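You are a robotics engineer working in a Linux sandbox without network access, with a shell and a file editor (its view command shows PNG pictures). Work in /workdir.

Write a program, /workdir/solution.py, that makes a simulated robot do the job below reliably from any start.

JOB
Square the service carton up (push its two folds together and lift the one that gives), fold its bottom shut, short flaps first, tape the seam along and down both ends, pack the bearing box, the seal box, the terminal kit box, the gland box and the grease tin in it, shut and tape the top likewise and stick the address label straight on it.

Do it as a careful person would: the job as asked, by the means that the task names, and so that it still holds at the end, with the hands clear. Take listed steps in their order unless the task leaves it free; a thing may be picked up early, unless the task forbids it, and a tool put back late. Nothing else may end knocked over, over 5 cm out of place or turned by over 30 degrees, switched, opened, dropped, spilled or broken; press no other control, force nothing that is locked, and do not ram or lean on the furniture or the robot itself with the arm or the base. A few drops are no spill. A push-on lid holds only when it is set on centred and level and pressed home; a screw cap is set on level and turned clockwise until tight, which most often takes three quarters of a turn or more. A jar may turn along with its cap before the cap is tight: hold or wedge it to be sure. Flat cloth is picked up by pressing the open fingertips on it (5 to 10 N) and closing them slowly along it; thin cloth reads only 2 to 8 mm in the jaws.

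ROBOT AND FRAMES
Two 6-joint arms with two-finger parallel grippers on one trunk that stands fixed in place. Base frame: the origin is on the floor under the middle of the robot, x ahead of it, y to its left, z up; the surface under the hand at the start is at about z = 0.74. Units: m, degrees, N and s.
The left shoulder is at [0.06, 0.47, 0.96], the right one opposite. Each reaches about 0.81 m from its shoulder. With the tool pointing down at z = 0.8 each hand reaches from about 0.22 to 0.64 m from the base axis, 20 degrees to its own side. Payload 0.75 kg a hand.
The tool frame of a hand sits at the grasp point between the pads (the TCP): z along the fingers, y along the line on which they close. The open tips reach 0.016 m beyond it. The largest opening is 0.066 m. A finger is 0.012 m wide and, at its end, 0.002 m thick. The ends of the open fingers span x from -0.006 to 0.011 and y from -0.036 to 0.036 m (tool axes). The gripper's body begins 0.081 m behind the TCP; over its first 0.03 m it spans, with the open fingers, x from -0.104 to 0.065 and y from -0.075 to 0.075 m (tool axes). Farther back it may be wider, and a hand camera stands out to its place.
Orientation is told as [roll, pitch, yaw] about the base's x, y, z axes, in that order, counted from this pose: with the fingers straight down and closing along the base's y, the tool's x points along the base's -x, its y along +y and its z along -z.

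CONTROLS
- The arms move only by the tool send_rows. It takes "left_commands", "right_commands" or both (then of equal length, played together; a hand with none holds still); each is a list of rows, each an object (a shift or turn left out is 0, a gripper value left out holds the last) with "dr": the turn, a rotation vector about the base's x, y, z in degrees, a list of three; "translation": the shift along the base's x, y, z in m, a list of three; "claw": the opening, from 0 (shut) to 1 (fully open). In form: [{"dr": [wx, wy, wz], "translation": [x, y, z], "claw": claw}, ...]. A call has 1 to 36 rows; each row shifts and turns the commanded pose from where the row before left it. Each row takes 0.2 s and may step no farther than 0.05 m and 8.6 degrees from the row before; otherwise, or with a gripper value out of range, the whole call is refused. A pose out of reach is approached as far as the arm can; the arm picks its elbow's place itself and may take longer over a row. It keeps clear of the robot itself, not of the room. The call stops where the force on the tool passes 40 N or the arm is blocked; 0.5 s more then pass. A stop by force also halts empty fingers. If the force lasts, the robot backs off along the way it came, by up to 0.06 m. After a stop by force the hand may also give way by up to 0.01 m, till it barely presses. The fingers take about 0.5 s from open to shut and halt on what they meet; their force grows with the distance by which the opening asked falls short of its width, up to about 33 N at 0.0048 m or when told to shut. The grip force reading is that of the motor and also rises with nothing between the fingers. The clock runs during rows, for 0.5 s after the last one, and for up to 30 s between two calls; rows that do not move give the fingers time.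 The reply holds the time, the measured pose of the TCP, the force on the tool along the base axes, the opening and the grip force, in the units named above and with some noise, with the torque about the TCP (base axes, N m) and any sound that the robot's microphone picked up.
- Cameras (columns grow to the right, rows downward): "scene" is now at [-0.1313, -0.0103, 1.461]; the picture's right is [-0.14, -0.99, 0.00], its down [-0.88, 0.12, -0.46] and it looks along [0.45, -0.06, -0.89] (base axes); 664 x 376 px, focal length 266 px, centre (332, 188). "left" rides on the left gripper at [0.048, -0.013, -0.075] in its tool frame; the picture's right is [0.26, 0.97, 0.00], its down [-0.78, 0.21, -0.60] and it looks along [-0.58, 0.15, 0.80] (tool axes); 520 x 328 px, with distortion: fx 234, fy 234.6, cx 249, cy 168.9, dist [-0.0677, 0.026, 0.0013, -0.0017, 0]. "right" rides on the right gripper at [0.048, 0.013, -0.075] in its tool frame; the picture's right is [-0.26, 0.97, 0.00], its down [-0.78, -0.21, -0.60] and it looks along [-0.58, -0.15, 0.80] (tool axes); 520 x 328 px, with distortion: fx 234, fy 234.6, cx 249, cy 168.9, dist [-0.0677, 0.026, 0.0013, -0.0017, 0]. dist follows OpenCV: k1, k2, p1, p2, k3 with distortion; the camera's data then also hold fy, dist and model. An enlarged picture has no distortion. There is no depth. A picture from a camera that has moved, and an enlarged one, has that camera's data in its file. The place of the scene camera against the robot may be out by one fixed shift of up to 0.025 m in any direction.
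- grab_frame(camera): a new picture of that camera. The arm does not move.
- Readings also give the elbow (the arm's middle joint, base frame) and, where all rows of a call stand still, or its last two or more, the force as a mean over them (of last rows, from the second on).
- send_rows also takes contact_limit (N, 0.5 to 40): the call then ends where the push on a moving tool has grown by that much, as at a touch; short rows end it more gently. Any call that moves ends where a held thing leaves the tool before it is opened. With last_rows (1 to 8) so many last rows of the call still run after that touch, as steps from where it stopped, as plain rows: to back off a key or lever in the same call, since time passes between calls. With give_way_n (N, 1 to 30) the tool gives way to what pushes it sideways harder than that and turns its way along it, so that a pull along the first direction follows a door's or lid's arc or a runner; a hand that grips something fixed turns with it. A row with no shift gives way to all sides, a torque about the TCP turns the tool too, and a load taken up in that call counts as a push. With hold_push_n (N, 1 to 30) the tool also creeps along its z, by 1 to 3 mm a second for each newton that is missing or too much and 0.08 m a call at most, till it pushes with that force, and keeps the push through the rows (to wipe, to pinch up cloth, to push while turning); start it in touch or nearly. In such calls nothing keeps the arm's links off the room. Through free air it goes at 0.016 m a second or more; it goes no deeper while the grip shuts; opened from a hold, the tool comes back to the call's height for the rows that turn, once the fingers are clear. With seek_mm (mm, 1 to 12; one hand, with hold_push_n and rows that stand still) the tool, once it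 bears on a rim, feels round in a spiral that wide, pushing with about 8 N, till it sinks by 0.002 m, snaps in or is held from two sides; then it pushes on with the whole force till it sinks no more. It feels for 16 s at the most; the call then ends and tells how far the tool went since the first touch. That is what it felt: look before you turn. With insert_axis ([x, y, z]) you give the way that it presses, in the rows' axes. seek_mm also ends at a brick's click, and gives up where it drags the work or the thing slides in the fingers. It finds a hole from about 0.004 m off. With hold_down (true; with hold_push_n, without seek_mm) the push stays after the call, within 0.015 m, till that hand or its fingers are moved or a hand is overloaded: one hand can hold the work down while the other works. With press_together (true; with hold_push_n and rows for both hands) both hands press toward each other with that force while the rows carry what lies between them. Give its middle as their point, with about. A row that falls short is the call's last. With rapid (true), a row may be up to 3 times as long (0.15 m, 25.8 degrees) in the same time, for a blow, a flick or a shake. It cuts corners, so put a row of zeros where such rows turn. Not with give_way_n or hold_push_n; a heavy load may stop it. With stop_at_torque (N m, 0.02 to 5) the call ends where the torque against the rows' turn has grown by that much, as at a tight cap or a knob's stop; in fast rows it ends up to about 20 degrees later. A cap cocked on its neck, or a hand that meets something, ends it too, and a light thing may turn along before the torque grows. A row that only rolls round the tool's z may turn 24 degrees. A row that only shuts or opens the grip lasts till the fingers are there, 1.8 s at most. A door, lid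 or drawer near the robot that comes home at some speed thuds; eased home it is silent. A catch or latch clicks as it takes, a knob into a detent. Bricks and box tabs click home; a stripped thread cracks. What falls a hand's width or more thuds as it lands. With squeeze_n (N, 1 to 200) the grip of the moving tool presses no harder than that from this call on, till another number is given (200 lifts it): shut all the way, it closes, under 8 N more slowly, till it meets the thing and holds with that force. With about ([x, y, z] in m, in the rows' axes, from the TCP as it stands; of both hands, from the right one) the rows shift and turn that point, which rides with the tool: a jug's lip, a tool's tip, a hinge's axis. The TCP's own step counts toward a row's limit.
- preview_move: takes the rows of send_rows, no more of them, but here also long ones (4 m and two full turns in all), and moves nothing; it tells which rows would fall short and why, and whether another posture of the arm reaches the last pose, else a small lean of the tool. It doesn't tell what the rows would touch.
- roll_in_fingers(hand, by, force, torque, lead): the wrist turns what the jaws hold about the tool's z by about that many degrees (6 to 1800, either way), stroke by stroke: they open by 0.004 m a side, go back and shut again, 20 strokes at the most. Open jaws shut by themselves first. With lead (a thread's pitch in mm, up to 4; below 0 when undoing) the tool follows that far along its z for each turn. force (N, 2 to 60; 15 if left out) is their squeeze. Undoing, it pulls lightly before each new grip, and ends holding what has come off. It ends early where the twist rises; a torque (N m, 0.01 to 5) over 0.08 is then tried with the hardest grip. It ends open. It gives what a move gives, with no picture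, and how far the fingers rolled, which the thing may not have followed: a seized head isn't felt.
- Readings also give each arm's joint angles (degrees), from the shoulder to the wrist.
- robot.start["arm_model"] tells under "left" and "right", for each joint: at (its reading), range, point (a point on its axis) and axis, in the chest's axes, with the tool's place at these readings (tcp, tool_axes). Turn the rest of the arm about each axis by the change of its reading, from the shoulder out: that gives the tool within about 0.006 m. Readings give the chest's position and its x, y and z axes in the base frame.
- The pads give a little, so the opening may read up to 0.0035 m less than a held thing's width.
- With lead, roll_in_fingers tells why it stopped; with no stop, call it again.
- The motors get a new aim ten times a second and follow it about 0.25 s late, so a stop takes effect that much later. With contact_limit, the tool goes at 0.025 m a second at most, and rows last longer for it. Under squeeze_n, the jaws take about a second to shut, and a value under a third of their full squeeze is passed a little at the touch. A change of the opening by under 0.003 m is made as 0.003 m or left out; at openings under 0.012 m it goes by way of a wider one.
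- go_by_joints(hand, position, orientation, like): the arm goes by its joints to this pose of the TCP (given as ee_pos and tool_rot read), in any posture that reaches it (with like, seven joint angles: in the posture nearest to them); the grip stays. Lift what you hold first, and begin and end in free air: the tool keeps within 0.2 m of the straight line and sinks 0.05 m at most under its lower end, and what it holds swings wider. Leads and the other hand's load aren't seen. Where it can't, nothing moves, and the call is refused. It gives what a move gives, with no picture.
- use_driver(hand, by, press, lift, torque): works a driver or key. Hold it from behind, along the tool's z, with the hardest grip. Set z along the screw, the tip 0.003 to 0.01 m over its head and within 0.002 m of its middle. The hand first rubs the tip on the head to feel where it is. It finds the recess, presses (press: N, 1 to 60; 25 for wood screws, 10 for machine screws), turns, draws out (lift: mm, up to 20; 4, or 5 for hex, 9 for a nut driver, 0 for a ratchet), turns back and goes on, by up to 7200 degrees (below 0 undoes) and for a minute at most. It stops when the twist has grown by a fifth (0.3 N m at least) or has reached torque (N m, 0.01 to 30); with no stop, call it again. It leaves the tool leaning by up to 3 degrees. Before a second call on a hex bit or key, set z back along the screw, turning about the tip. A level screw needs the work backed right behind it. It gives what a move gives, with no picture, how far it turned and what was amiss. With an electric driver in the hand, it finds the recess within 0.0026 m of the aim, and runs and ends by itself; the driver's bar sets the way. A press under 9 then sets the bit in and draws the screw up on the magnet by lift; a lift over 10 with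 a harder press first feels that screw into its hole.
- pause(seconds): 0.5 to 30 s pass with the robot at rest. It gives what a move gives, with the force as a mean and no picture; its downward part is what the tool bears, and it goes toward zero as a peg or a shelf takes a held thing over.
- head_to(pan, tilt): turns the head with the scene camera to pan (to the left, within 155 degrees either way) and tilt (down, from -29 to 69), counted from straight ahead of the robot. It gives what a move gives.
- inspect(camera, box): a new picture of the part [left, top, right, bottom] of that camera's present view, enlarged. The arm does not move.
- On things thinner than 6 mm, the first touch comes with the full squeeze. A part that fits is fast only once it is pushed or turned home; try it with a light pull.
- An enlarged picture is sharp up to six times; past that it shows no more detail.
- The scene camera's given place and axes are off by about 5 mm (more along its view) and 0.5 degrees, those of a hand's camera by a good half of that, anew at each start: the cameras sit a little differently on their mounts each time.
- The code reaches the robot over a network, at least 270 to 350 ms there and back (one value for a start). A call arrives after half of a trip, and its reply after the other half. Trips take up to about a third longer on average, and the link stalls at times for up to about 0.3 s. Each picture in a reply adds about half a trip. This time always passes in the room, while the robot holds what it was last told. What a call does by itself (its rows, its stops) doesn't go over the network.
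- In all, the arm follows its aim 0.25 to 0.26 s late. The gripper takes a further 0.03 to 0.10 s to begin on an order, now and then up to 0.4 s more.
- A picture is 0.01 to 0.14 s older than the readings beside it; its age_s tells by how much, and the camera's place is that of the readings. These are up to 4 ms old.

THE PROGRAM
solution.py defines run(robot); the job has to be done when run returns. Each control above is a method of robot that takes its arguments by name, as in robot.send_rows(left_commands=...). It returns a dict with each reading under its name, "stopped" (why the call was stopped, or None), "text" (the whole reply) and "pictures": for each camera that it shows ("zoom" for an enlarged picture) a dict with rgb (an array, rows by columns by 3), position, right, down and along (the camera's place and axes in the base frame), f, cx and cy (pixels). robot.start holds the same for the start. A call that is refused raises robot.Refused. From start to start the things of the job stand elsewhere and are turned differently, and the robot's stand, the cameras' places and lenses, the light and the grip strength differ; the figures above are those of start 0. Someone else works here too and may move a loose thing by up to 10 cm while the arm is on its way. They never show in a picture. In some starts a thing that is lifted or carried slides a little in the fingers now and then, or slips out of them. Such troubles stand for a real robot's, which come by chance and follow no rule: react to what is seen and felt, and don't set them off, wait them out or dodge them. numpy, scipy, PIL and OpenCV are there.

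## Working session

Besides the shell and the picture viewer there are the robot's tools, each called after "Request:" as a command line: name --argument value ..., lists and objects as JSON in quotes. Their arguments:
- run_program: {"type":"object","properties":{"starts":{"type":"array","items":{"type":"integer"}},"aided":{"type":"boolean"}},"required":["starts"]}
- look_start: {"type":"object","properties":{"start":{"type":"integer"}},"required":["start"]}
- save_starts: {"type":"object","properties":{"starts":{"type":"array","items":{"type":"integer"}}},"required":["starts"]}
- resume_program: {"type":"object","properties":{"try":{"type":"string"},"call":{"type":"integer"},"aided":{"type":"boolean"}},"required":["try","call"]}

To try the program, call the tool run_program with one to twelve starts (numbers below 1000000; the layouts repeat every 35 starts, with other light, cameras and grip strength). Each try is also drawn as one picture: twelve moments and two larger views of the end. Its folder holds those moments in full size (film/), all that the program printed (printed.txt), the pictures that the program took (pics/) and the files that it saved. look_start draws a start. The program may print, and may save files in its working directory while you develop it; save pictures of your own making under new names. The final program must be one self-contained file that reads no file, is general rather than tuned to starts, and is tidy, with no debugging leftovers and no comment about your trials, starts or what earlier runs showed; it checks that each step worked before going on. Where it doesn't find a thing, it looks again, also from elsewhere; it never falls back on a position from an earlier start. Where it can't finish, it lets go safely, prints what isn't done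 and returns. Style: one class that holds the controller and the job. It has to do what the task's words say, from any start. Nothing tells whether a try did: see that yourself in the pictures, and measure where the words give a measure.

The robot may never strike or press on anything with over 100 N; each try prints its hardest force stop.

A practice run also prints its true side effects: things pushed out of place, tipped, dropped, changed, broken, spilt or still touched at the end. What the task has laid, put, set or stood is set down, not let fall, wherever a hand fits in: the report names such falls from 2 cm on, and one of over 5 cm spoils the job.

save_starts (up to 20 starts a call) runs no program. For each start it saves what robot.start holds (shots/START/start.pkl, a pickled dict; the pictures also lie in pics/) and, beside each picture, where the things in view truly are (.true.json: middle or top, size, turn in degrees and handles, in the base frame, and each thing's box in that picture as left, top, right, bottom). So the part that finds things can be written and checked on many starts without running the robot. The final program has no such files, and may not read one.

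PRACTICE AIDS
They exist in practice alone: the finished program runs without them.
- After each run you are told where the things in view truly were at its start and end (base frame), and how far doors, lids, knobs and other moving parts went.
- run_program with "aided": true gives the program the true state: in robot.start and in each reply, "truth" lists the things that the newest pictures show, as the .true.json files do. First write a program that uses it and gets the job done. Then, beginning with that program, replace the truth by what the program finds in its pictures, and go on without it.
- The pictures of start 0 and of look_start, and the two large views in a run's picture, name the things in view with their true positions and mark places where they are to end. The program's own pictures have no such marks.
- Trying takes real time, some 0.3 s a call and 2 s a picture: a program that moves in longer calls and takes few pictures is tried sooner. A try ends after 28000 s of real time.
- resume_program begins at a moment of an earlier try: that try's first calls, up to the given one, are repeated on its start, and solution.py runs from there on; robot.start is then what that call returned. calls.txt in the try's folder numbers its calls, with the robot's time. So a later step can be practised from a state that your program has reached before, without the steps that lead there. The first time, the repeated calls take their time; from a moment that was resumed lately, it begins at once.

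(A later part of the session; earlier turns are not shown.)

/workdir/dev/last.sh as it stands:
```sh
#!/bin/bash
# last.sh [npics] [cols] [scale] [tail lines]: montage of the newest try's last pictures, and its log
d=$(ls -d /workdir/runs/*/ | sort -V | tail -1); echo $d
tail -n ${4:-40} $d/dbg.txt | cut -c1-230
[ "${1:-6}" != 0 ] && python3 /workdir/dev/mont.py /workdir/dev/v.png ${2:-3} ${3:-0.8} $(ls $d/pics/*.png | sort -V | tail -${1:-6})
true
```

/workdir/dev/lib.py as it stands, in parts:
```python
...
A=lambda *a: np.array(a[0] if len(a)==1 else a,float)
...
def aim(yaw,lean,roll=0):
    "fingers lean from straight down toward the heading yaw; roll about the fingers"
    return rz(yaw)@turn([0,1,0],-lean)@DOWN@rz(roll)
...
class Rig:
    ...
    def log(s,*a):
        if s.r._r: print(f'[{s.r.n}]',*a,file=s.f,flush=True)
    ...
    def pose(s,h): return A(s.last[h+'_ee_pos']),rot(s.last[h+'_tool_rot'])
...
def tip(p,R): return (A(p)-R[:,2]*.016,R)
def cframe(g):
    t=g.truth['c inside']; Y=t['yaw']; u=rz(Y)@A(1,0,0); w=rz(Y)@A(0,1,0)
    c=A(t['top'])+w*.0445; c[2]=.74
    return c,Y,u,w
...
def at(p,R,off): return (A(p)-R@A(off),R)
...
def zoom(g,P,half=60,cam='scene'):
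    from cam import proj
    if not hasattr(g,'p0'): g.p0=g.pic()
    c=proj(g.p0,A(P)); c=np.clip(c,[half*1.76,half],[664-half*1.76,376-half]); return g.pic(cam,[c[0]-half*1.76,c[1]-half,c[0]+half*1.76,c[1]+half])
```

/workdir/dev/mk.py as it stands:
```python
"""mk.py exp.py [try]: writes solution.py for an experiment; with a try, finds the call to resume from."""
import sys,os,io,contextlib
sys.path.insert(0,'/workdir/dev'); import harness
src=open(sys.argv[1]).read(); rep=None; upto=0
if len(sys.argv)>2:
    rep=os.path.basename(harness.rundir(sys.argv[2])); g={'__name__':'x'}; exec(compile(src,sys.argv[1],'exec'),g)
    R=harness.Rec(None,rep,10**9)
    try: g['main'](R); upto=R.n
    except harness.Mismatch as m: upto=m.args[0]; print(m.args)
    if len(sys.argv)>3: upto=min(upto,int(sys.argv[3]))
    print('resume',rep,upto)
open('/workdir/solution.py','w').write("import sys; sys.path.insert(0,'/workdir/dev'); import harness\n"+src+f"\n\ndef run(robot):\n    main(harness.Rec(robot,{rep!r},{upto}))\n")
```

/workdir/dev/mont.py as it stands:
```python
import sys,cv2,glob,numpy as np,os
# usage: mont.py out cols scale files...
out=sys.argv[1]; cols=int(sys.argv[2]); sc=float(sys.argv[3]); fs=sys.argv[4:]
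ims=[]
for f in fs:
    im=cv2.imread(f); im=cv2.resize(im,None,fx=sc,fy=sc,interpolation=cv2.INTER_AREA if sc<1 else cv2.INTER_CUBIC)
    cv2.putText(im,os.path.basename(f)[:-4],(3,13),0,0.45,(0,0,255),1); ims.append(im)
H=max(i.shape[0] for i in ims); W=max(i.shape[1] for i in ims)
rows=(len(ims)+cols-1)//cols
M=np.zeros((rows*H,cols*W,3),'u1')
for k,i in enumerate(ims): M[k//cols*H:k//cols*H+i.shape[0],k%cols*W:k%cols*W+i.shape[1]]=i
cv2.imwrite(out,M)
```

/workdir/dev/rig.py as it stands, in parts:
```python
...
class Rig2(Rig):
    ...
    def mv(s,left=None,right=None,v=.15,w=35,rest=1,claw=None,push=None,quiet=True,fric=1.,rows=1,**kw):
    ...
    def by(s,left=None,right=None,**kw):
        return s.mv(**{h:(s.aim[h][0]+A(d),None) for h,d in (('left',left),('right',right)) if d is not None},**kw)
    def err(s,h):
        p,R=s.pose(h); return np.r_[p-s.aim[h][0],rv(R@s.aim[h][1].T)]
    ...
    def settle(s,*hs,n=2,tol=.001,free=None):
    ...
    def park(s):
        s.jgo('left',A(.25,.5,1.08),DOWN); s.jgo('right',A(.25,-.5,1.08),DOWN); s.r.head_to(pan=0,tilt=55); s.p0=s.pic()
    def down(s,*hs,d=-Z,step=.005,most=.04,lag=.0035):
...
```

```bash
cd /workdir; dev/last.sh 12 4 0.55 50 | sed 's/ F \[.*//'
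```

```text
/workdir/runs/024_start21/
[4] bb 0 | bw 178 | c [0.44, 0.035, 0.742] yaw -90.0 tilt 0 | fb 0 | ft 0 | lb 0 | lt 0 | lw 2
[8] touch left [0.4404 0.1717 0.7565] [ 0.9 -2.3  3.7] 1
[8] touch right [ 0.4373 -0.2586  0.7633] [-2.2  0.5  4.8] 1
[11] l [0.4403 0.1715 0.7566] err [ 0.8 -2.5  3.1] [-0.1 -0.3  0. ] felt [ 0.4  0.3 -1.5]
[11] r [ 0.439  -0.2593  0.7701] err [-0.5 -0.2  0.3] [-0.3  0.2  0.2] felt [ 1.5  1.  -0.7]
[23] l [0.4415 0.1726 0.7566] err [ 2.  -1.4  3.1] [-0.2 -0.4  0.3] felt [-0.2  0.2 -1.5]
[23] r [ 0.4394 -0.2371  0.7689] err [-0.1 -6.  -0.9] [-0.4  0.  -0.7] felt [-0.3  2.1  0.7]
[25] l [0.4433 0.171  0.7562] err [ 1.8 -1.6 -0.4] [-0.3 -0.6 -0.3] felt [ -2.4 -14.7  -7.9]
[25] r [ 0.4378 -0.2364  0.7829] err [-1.6 -0.5 -0.8] [ 0.1  0.5 -0.6] felt [ 0.3 17.1 -1. ]
[26] bb 0 | bt 0 | bw 178 | c [0.443, 0.044, 0.746] yaw -91.0 tilt 2 | fb 0 | ft 0 | lb 0 | lt 0 | lw 2 | rb -0
[27] l [0.4436 0.1711 0.7562] err [ 2.1 -1.5 -0.4] [-0.1 -0.5 -0.5] felt [ -1.2 -12.8  -8.7]
[27] r [ 0.4379 -0.2357  0.7982] err [-1.5 -2.9 -3. ] [ 0.1  0.6 -0.7] felt [-0.5 14.4 -0.2]
[28] bb 0 | bt 0 | bw 178 | c [0.443, 0.044, 0.75] yaw -91.0 tilt 4 | fb 0 | ft 0 | lb 0 | lt 0 | lw 2 | rb -0
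[32] l [0.4492 0.1854 0.7545] err [ 7.7 10.8 -1.1] [-0.   1.2  3.3] felt [  0.1  -8.9 -12.7]
[32] r [ 0.4605 -0.2048  0.8991] err [ 21.1 -40.1  -3.1] [-1.5 -0.3 -3.1] felt [-1.7 18.4 -4.4]
[33] bb 0 | bt 0 | bw 178 | c [0.453, 0.06, 0.78] yaw -88.0 tilt 19 | fb 0 | ft 0 | lb 0 | lt 0 | lw 2 | rb -0
[37] STOPPED stopped in row 5 (left hand): the arm was blocked (hand on something outside); the commanded pose is now the measured on
[37] l [0.4862 0.1236 0.7729] err [0. 0. 0.] [0. 0. 0.] felt [0. 0. 0.]
[37] r [ 0.4535 -0.2125  0.9296] err [0. 0. 0.] [0. 0. 0.] felt [0. 0. 0.]
[38] bb 0 | bt 0 | bw 178 | c [0.475, 0.04, 0.742] yaw -94.0 tilt 0 | fb 0 | ft 0 | lb 0 | lt 0 | lw 2 | rb 0
[39] l [0.4434 0.0719 0.7727] err [ 1.9 -7.  10.7] [-1.  -1.3 -0.2] felt [-2.8  3.  -1.7]
[39] r [ 0.4372 -0.17    0.9201] err [-2.2  3.1 -4.8] [-0.3  0.2  0.6] felt [-0.8 -0.6 -3.5]
[40] bb 0 | bt 0 | bw 178 | c [0.475, 0.04, 0.742] yaw -94.0 tilt 0 | fb 0 | ft 0 | lb 0 | lt 0 | lw 2 | rb 0
[41] l [0.4518 0.2367 0.8579] err [10.3 -2.2  5.9] [-0.8 -0.9  0.3] felt [-2.5  1.2 -3.3]
[41] r [ 0.4375 -0.1696  0.9203] err [-1.9  3.5 -4.6] [-0.3  0.2  0.6] felt [-0.7 -0.6 -3.7]
[42] bb 0 | bt 0 | bw 178 | c [0.475, 0.04, 0.742] yaw -94.0 tilt 0 | fb 0 | ft 0 | lb 0 | lt 0 | lw 2 | rb 0
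[43] l [0.4514 0.2367 0.8582] err [ 9.9 -2.2  6.2] [-0.8 -0.9  0.2] felt [-2.1  0.9 -3.6]
[43] r [ 0.4346 -0.1444  0.9184] err [-4.8  2.1 -5.3] [-0.2  0.3  0.5] felt [-0.9 -1.4 -3. ]
[44] bb 0 | bt 0 | bw 178 | c [0.475, 0.04, 0.742] yaw -94.0 tilt 0 | fb 0 | ft 0 | lb 0 | lt 0 | lw 2 | rb 0
[45] l [0.4511 0.2367 0.8586] err [ 9.6 -2.2  6.6] [-0.8 -0.9  0.2] felt [-1.9  0.7 -3.8]
[45] r [ 0.435  -0.1186  0.915 ] err [-4.4  1.7 -3.4] [-0.2  0.3  0.5] felt [ 0.1 -0.3 -3.8]
[46] bb 0 | bt 0 | bw 178 | c [0.475, 0.04, 0.742] yaw -94.0 tilt 0 | fb 0 | ft 0 | lb 0 | lt 0 | lw 2 | rb 0
[47] l [0.4509 0.2367 0.8589] err [ 9.4 -2.2  6.9] [-0.8 -0.9  0.2] felt [-1.7  0.7 -3.9]
[47] r [ 0.4379 -0.0921  0.9095] err [-1.5  3.3  0.5] [ 0.1 -0.4  0.2] felt [-0.7 -0.8 -3. ]
[48] bb 0 | bt 0 | bw 178 | c [0.475, 0.04, 0.742] yaw -94.0 tilt 0 | fb 0 | ft 0 | lb 0 | lt 0 | lw 2 | rb 0
[49] l [0.4507 0.2367 0.8591] err [ 9.2 -2.2  7.1] [-0.8 -0.9  0.1] felt [-1.3  0.4 -4.1]
[49] r [ 0.4391 -0.0651  0.8956] err [-0.3  4.6  1.4] [ 0.3 -0.7  0.2] felt [-1.4 -1.6 -2.1]
[50] bb 0 | bt 0 | bw 178 | c [0.475, 0.04, 0.742] yaw -94.0 tilt 0 | fb 0 | ft 0 | lb 0 | lt 0 | lw 2 | rb 0
[53] l [0.4503 0.2368 0.8596] err [ 8.8 -2.1  7.6] [-0.8 -1.   0.1] felt [-1.4  0.4 -4.2]
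[53] r [ 0.4404 -0.1486  0.933 ] err [1.  3.8 6.7] [ 0.8 -0.6  0.1] felt [ 0.3 -0.5 -3.3]
[54] bb 0 | bt 0 | bw 178 | c [0.475, 0.04, 0.742] yaw -94.0 tilt 0 | fb 0 | ft 0 | lb 0 | lt 0 | lw 2 | rb 0
[56] l [0.4503 0.2369 0.8602] err [ 8.8 -2.   8.2] [-0.8 -1.   0. ] felt [-0.8 -0.1 -4.7]
[56] r [ 0.4406 -0.2005  0.9825] err [1.2 1.9 6.2] [ 0.6 -0.7 -0.3] felt [-0.1 -0.3 -3. ]
[57] bb 0 | bt 0 | bw 178 | c [0.475, 0.04, 0.742] yaw -94.0 tilt 0 | fb 0 | ft 0 | lb 0 | lt 0 | lw 2 | rb 0
```

View /workdir/dev/v.png

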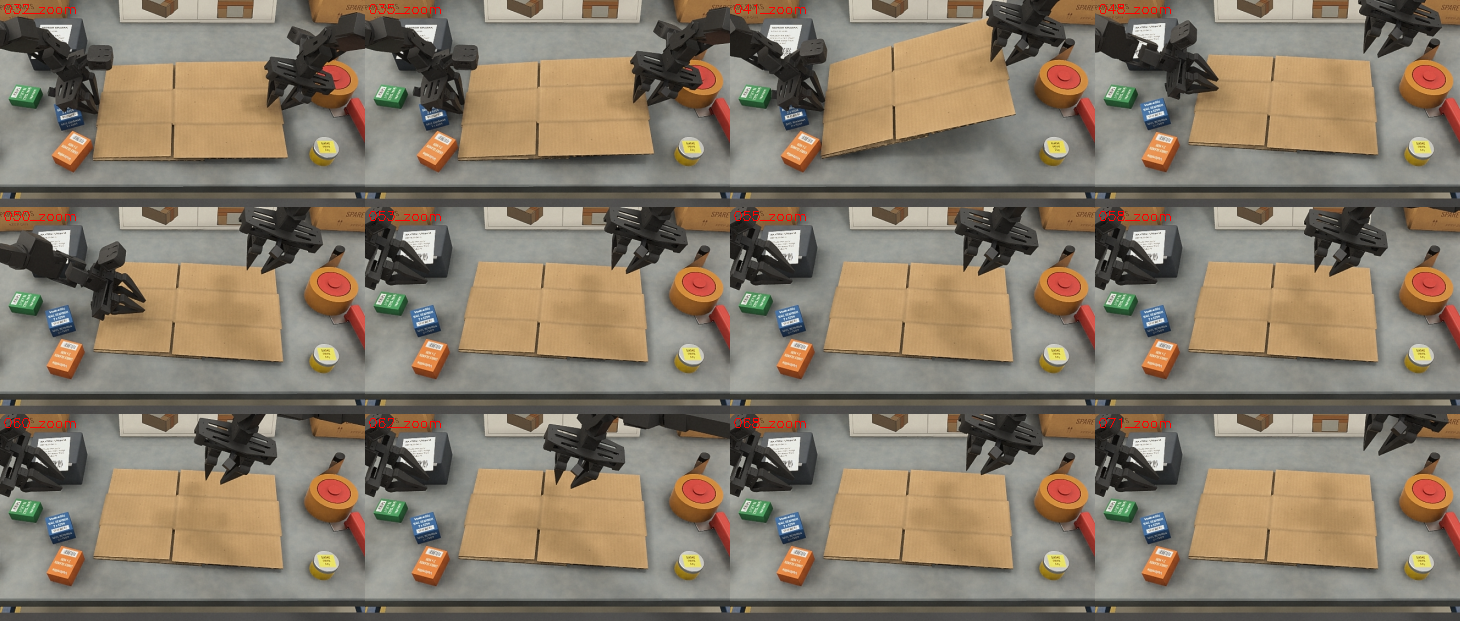

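```bash
cd /workdir; cat > dev/e9.py <<'E'
from rig import *
def main(robot):
    g=Rig2(robot); g.park(); log=g.log; quiet=lambda *a:None
    for Ln,lean,roll,opl in (('L22',22,0,.02),('L30c',30,0,0),('Lin',25,-90,.066),('L15',14,0,0)):
        g.log=quiet
        for Rn,rl,rr,op,hovers in (('Rin',20,90,.03,(4,7,9,11,13)),('Rs',27,0,0,(.5,2.5,4.5,6.5))):
            c,Y,u,w=cframe(g); P=lambda a,b,z:c+a*u+b*w+z*Z
            RL=aim(Y,lean,roll); RR=aim(Y+180,rl,rr)
            lowL=A(0,-np.sign(RL[2,1])*opl/2*(roll!=0),.016); low=A(0,-np.sign(RR[2,1])*op/2*(rr!=0),.016)
            g.mv(left=at(P(-.134,0,.06),RL,lowL),right=at(P(.303,0,.06),RR,low),claw={'left':opl/.066,'right':op/.066})
            g.mv(left=at(P(-.134,0,.008),RL,lowL),right=at(P(.303,0,.008),RR,low),v=.08)
            T=g.down(*H); res=[]
            g.by(left=-Z*.002+u*.002); L0=g.aim['left']
            for hv in hovers:
                g.mv(right=(T['right'][0]+Z*hv*1e-3+u*.002,None)); g.settle('right')
                for k in range(9):
                    g.by(right=-u*.005,v=.03); g.settle('right',n=1,free=u)
                    if g.err('right')[:3]@u>.005: break
                z=g.pose('right')[0][2]-T['right'][0][2]
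                g.aim['right']=g.pose('right'); g.aim['left']=g.pose('left'); r0=g.aim['right'][0]
                g.mv(push={'left':u*15-Z*10,'right':-u*15},rows=4,fric=0)
                g.by(right=Z*.018,v=.03); zoom(g,P(.1,0,0),70)
                res.append(f"{hv}({z*1e3:.1f}): th {180-g.truth['c back wall']['now']:.0f} tilt {g.truth['c']['tilt']} slip {-g.err('right')[:3]@u*1e3:.0f}/{g.err('left')[:3]@u*1e3:.0f}")
                if -g.err('right')[:3]@u>.01:
                    g.mv(right=(r0+Z*.03+u*.02,None),push={'left':-Z*5,'right':Z*0},rows=4); g.mv(right=(r0+Z*.01+u*.02,None))
                else:
                    g.by(right=-Z*.018,v=.03); g.mv(push={'left':-Z*5,'right':Z*0},rows=4); g.by(right=u*.012)
            log(Ln,Rn,'touch',T['left'][0][2].round(4),T['right'][0][2].round(4),' | '.join(res))
            g.mv(left=(g.aim['left'][0]-u*.003+Z*.05,None),right=(g.aim['right'][0]+Z*.05,None),push={'left':Z*0}); zoom(g,P(.1,0,0),70)
            # bring the carton back to the right
            c,Y,u,w=cframe(g); d=c[1]-.03
            if d>.004:
                g.mv(left=tip(P(-.06,0,.05),aim(Y,22,0)),claw=.6); g.mv(left=tip(P(-.06,0,.007),aim(Y,22,0)),v=.06); g.by(left=u*d,v=.03); g.by(left=Z*.05); zoom(g,P(.1,0,0),70)
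E
python3 dev/mk.py dev/e9.py
```

```text
(no output)
```

Request:
run_program --starts '[21]' --aided true

```text
start 21: the program ran to its end; ended at 1179 s after 840 calls; force stops 4, the hardest at 57 N; side effects: none; picture: runs/025_start21/film.png
truly, at the start (base frame, m): service carton middle [0.44, 0.035, 0.742], turned -90.0 degrees; bearing box middle [0.418, 0.226, 0.757], turned -71.0 degrees; service carton inside top [0.395, 0.035, 0.828], turned -90.0 degrees; seal box middle [0.474, 0.336, 0.752], turned 170.0 degrees; terminal kit box middle [0.316, 0.41, 0.758], turned 76.0 degrees; gland box middle [0.322, 0.205, 0.756], turned 61.0 degrees; grease tin middle [0.32, -0.32, 0.758], turned -90.0 degrees; address label middle [0.59, 0.28, 0.815], turned -90.0 degrees; service carton front bottom flap middle [0.346, 0.035, 0.742], turned to 0.0 degrees (shut 90.0, open 0.0); service carton left bottom flap middle [0.35, 0.07, 0.749], turned to 0.0 degrees (shut 90.0, open 0.0); service carton back bottom flap middle [0.346, -0.135, 0.752], turned to 0.0 degrees (shut 90.0, open 0.0); service carton left wall middle [0.44, 0.07, 0.749], turned to 2.0 degrees (shut 90.0, open 0.0); service carton back wall middle [0.44, -0.135, 0.752], turned to 178.0 degrees (shut 90.0, open 0.0); label feeder middle [0.616, 0.28, 0.777], turned -90.0 degrees; service carton left top flap middle [0.53, 0.07, 0.749], turned to 0.0 degrees (shut 90.0, open 0.0); service carton front top flap middle [0.534, 0.035, 0.742], turned to 0.0 degrees (shut 90.0, open 0.0)
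truly, at the end (base frame, m): service carton middle [0.491, 0.151, 0.742], turned -104.0 degrees; bearing box middle [0.439, 0.312, 0.757], turned -103.0 degrees; service carton inside top [0.448, 0.162, 0.828], turned -104.0 degrees; seal box middle [0.481, 0.36, 0.752], turned 166.0 degrees; terminal kit box middle [0.316, 0.41, 0.758], turned 76.0 degrees; gland box middle [0.324, 0.236, 0.756], turned 96.0 degrees; grease tin middle [0.319, -0.334, 0.758], turned -85.0 degrees; address label middle [0.54, 0.341, 0.781], turned -104.0 degrees; service carton left wall middle [0.499, 0.185, 0.749], turned to 2.0 degrees (shut 90.0, open 0.0); service carton right wall middle [0.441, -0.048, 0.745], turned to 2.0 degrees (shut 90.0, open 0.0); service carton front top flap middle [0.582, 0.128, 0.742], turned to 0.1 degrees (shut 90.0, open 0.0); service carton back wall middle [0.45, -0.014, 0.752], turned to 178.0 degrees (shut 90.0, open 0.0); service carton front bottom flap middle [0.4, 0.174, 0.742], turned to 0.1 degrees (shut 90.0, open 0.0); service carton right top flap middle [0.528, -0.07, 0.745], turned to 0.0 degrees (shut 90.0, open 0.0); service carton left top flap middle [0.587, 0.163, 0.749], turned to -0.1 degrees (shut 90.0, open 0.0); service carton left bottom flap middle [0.412, 0.207, 0.749], turned to -0.1 degrees (shut 90.0, open 0.0)
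truly, parts that move: service carton front bottom flap turns from 90 (shut) to 0 (open) degrees: 0 at the start, 0 to 0.1 on the way, 0.1 at the end; service carton left bottom flap turns from 90 (shut) to 0 (open) degrees: 0 at the start, -0.3 to 0 on the way, -0.1 at the end; service carton back bottom flap turns from 90 (shut) to 0 (open) degrees: 0 at the start, 0 to 0.2 on the way, 0.2 at the end; service carton left wall turns from 90 (shut) to 0 (open) degrees: 2 at the start, 2 to 8.3 on the way, 2 at the end; service carton back wall turns from 90 (shut) to 0 (open) degrees: 178 at the start, 171.7 to 178 on the way, 178 at the end; service carton left top flap turns from 90 (shut) to 0 (open) degrees: 0 at the start, -0.2 to 0.2 on the way, -0.1 at the end; service carton front top flap turns from 90 (shut) to 0 (open) degrees: 0 at the start, 0 to 0.4 on the way, 0.1 at the end; service carton back top flap turns from 90 (shut) to 0 (open) degrees: 0 at the start, 0 to 0.2 on the way, 0.2 at the end
```

```bash
cd /workdir; cat $(ls -d runs/*/ | sort -V | tail -1)/dbg.txt
```

```text
[112] L22 Rin touch 0.7559 0.7628 4(3.7): th 2 tilt 3 slip 2/1 | 7(5.4): th 8 tilt 0 slip 2/1 | 9(7.3): th 8 tilt 0 slip 3/1 | 11(11.7): th 2 tilt 0 slip 36/8 | 13(12.9): th 2 tilt 0 slip 35/32
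[200] L22 Rs touch 0.7565 0.7672 0.5(1.1): th 2 tilt 0 slip 0/25 | 2.5(2.2): th 2 tilt 0 slip 28/17 | 4.5(3.9): th 2 tilt 0 slip 31/17 | 6.5(6.8): th 2 tilt 0 slip 33/16
[319] L30c Rin touch 0.7634 0.7624 4(4.5): th 2 tilt 0 slip 32/19 | 7(7.7): th 2 tilt 0 slip 34/20 | 9(8.1): th 2 tilt 0 slip 29/20 | 11(11.7): th 2 tilt 0 slip 30/23 | 13(13.3): th 2 tilt 0 slip 33/25
[407] L30c Rs touch 0.7979 0.7612 0.5(0.0): th 2 tilt 2 slip 26/28 | 2.5(2.3): th 8 tilt 0 slip 8/28 | 4.5(4.0): th 8 tilt 0 slip 10/28 | 6.5(7.2): th 2 tilt 1 slip 40/30
[524] Lin Rin touch 0.8319 0.7771 4(4.3): th 2 tilt 0 slip 34/50 | 7(4.7): th 2 tilt 0 slip 35/48 | 9(6.5): th 2 tilt 0 slip 34/48 | 11(11.1): th 2 tilt 0 slip 31/50 | 13(11.7): th 2 tilt 0 slip 36/46
[625] Lin Rs touch 0.8283 0.7782 0.5(-0.4): th 2 tilt 0 slip 32/49 | 2.5(3.8): th 2 tilt 0 slip 34/49 | 4.5(3.7): th 2 tilt 0 slip 33/48 | 6.5(7.3): th 2 tilt 0 slip 33/48
[744] L15 Rin touch 0.8133 0.7798 4(3.6): th 2 tilt 0 slip 36/49 | 7(6.7): th 2 tilt 0 slip 35/49 | 9(9.3): th 2 tilt 0 slip 37/50 | 11(10.8): th 2 tilt 0 slip 36/50 | 13(12.7): th 2 tilt 0 slip 38/49
[833] L15 Rs touch 0.7663 0.7613 0.5(0.2): th 2 tilt 2 slip 7/47 | 2.5(0.5): th 2 tilt 3 slip 5/48 | 4.5(1.5): th 2 tilt 2 slip 3/33 | 6.5(5.4): th 7 tilt 0 slip 3/4
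```

```bash
cd /workdir; ls; ls dev; cat dev/rig.py
```

```text
dev
pics
runs
shots
solution.py
start0
tools_truth.py
__pycache__
cam.py
e1.py
e2.py
e3.py
e4.py
e5.py
e6.py
e7.py
e8.py
e9.py
fit2.py
fitk.py
harness.py
last.sh
lib.py
m0.png
m1.png
mk.py
mont.py
rig.py
v.png
from lib import *
from cam import *
KJ=A(78,180,180,50,50,20)
def jac(h,q):
    s=1 if h=='right' else -1
    p0,p1,p2,p3,R=fk(h,q,True); R1=rz(s*q[0]); y=R1[:,1]; f=unit(p2-p1); w=R@rz(-s*q[5])[:,1]
    ax=[s*Z,y,y,s*f,w,s*R[:,2]]; pt=[p0,p0,p1,p2,p2,p2]
    return np.array([np.r_[np.cross(a,p3-p),a] for a,p in zip(ax,pt)]).T
def slerp(a,b,t): return (a[0]+(b[0]-a[0])*t, Rot.from_rotvec(rv(b[1]@a[1].T)*t,degrees=True).as_matrix()@a[1])
class Short(Exception): pass
class Rig2(Rig):
    def __init__(s,robot):
        Rig.__init__(s,robot)
        s.aim=dict(s.cmd); s.way={h:np.zeros(6) for h in H}; s.push={h:np.zeros(6) for h in H}; s.trim={h:np.zeros(6) for h in H}
        s.flip={h:False for h in H}; s.load={h:np.zeros(3) for h in H}; s.wt={h:0. for h in H}
    def joints(s,h,P,near=None):
        q=ik(h,P[0],P[1],s.flip[h])
        if q is None or (q<LO).any() or (q>HI).any(): raise Short(f'{h} {P[0]} {rpy(P[1]).round()} {q}')
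        return q
    def lead(s,h,P,q,way,push):
        J=jac(h,q); l=J[2]
        sag=A(0,-.15-2.2*l[1],.45,-2.6*l[3],-1.2*l[4],0); fr=A(.15,.1+1.15*abs(l[1]),.32,.18,.22,.1)
        W=push+np.r_[Z*s.wt[h],np.cross(P[1]@s.load[h],Z*s.wt[h])]
        return fk(h,q-sag+fr*way+np.degrees(J.T@W/KJ)+s.trim[h])
    def mv(s,left=None,right=None,v=.15,w=35,rest=1,claw=None,push=None,quiet=True,fric=1.,rows=1,**kw):
        W={h:([x] if isinstance(x,tuple) else list(x)) for h,x in (('left',left),('right',right)) if x is not None}
        for h in (push or {}): W.setdefault(h,[s.aim[h]])
        path={h:[s.aim[h]] for h in W}
        for k in range(max(map(len,W.values()))):
            T={h:W[h][min(k,len(W[h])-1)] for h in W}; cur={h:path[h][-1] for h in W}
            T={h:(cur[h][0] if T[h][0] is None else A(T[h][0]),cur[h][1] if T[h][1] is None else T[h][1]) for h in W}
            n=max(rows,int(np.ceil(max(max(np.linalg.norm(T[h][0]-cur[h][0])/v,np.linalg.norm(rv(T[h][1]@cur[h][1].T))/w) for h in W)/.2-1e-6)))
            for h in W: path[h]+=[slerp(cur[h],T[h],(i+1)/n) for i in range(n)]
        plan={}
        for h in W:
            f0=s.push[h]; f1=f0 if h not in (push or {}) else np.r_[push[h],np.zeros(6)][:6]
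            q0=s.joints(h,path[h][0]) ; way=s.way[h]; N=len(path[h])-1; out=[]; last=s.cmd[h]
            for i,P in enumerate(path[h][1:]):
                q=s.joints(h,P); way=np.clip(way+(q-q0)/.04,-1,1); q0=q; f=f0+(f1-f0)*(i+1)/N
                out.append((P,s.lead(h,P,q,way*fric,f),way,f))
            plan[h]=out
        seq={h:[] for h in W}; cur={h:s.cmd[h] for h in W}
        for i in range(N):
            m=max(1,int(np.ceil(max(max(np.linalg.norm(plan[h][i][1][0]-cur[h][0])/.049,np.linalg.norm(rv(plan[h][i][1][1]@cur[h][1].T))/8.5) for h in W))))
            for h in W:
                a=cur[h]
                for j in range(m):
                    b=slerp(a,plan[h][i][1],(j+1)/m)
                    seq[h].append(({'translation':(b[0]-cur[h][0]).tolist(),'dr':rv(b[1]@cur[h][1].T).tolist()},plan[h][i],b)); cur[h]=b
        for h in W:
            seq[h]+=[({},)+seq[h][-1][1:] for _ in range(rest)]
            c=claw.get(h) if isinstance(claw,dict) else claw
            if c is not None: seq[h][0][0]['claw']=float(c)
        N=len(seq[h])
        for i in range(0,N,36):
            r=s.note(s.r.send_rows(**{h+'_commands':[x[0] for x in seq[h][i:i+36]] for h in W},**kw))
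            for h in W: _,(s.aim[h],_,s.way[h],s.push[h]),s.cmd[h]=seq[h][min(i+36,N)-1]
            extra=[l for l in r['text'].split('\n') if not l.startswith(('stopped','stops so far','t:','left_','right_','chest','head','left joints','right joints'))]
            if extra: s.log(extra)
            if r['stopped'] or 'out of reach' in r['text']:
                s.log('STOPPED',(r['stopped'] or '')[:120])
                for h in W: s.cmd[h]=s.aim[h]=s.pose(h); s.push[h]=np.zeros(6); s.trim[h]=np.zeros(6)
                break
        if not quiet: s.show(*W)
        return r
    def by(s,left=None,right=None,**kw):
        return s.mv(**{h:(s.aim[h][0]+A(d),None) for h,d in (('left',left),('right',right)) if d is not None},**kw)
    def err(s,h):
        p,R=s.pose(h); return np.r_[p-s.aim[h][0],rv(R@s.aim[h][1].T)]
    def felt(s,h):
        "force the hand exerts, from the joints' deflection"
        q=ik(h,*s.pose(h),s.flip[h]); qa=ik(h,*s.aim[h],s.flip[h]); J=jac(h,q)
        tau=np.radians(qa-q)*KJ+J.T@s.push[h]; wgt=1/A(.25,.8,.7,.2,.2,.1)
        return np.linalg.lstsq(J[:3].T*wgt[:,None],tau*wgt,rcond=None)[0]
    def show(s,*hs):
        for h in hs or H:
            e=s.err(h); s.log(h[0],s.pose(h)[0],'err',(e[:3]*1e3).round(1),e[3:].round(1),'felt',s.felt(h).round(1),'F',s.last[h+'_ft_force'],'q',s.q(h).round().astype(int),s.last[h+'_opening'])
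    def settle(s,*hs,n=2,tol=.001,free=None):
        for i in range(n):
            todo=[]
            for h in hs:
                e=s.err(h)[:3]
                if free is not None: e-=free*(free@e)
                if np.linalg.norm(e)>tol:
                    d=np.degrees(np.linalg.solve(jac(h,s.joints(h,s.aim[h]))[:3,:3],-np.clip(e,-.008,.008)))
                    big=np.abs(d)>.04; s.way[h]=s.way[h].copy(); flip=big&(s.way[h][:3]*d<0)
                    s.trim[h][:3]+=d*big*np.where(flip,.5,1); s.way[h][:3][big]=np.sign(d[big]); todo.append(h)
            if not todo: return
            s.mv(**{h:s.aim[h] for h in todo})
    def jgo(s,h,p,R,flip=False):
        s.flip[h]=flip; P=(A(p),R); s.trim[h]=np.zeros(6); s.push[h]=np.zeros(6); s.way[h]=np.zeros(6)
        q=s.joints(h,P); c=s.lead(h,P,q,s.way[h],s.push[h])
        r=s.note(s.r.go_by_joints(hand=h,position=c[0].tolist(),orientation=rpy(c[1]).tolist(),like=np.insert(q,2,0).tolist()))
        s.aim[h]=P; s.cmd[h]=c
        if r['stopped']: s.log('JGO STOPPED',r['stopped'])
        return r
    def park(s):
        s.jgo('left',A(.25,.5,1.08),DOWN); s.jgo('right',A(.25,-.5,1.08),DOWN); s.r.head_to(pan=0,tilt=55); s.p0=s.pic()
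    def down(s,*hs,d=-Z,step=.005,most=.04,lag=.0035):
        "step along d until the tool lags; the aim ends where it touched"
        hs=list(hs); out={}
        for i in range(int(most/step)):
            s.by(**{h:d*step for h in hs},v=.03)
            for h in list(hs):
                e=s.err(h)[:3]
                if -e@d>lag:
                    s.log('touch',h,s.pose(h)[0],(e*1e3).round(1),i); out[h]=(s.aim[h][0]+d*(e@d),s.aim[h][1]); hs.remove(h)
            if not hs: break
        s.mv(**out,fric=0); return out
CAM={'left':(A(.048,-.013,-.075),np.stack([unit([.26,.97,0]),unit([-.78,.21,-.6]),unit([-.58,.15,.8])],1)),'right':(A(.048,.013,-.075),np.stack([unit([-.26,.97,0]),unit([-.78,-.21,-.6]),unit([-.58,-.15,.8])],1))}
def lookat(g,h,target,eye,up=12,roll=0,go=True):
    "hand camera at eye, with the target above the fingers in the picture"
    d=unit(A(target)-A(eye)); yaw=np.degrees(np.arctan2(d[1],d[0])); lean=np.degrees(np.arccos(-d[2]))
    R=aim(yaw,lean,0)@rz(roll)@turn([0,1,0],36-up); P=(A(eye)-R@CAM[h][0],R)
    if go: g.mv(**{h:[(g.aim[h][0]+Z*.05,None),P]},claw=1)
    return P
```

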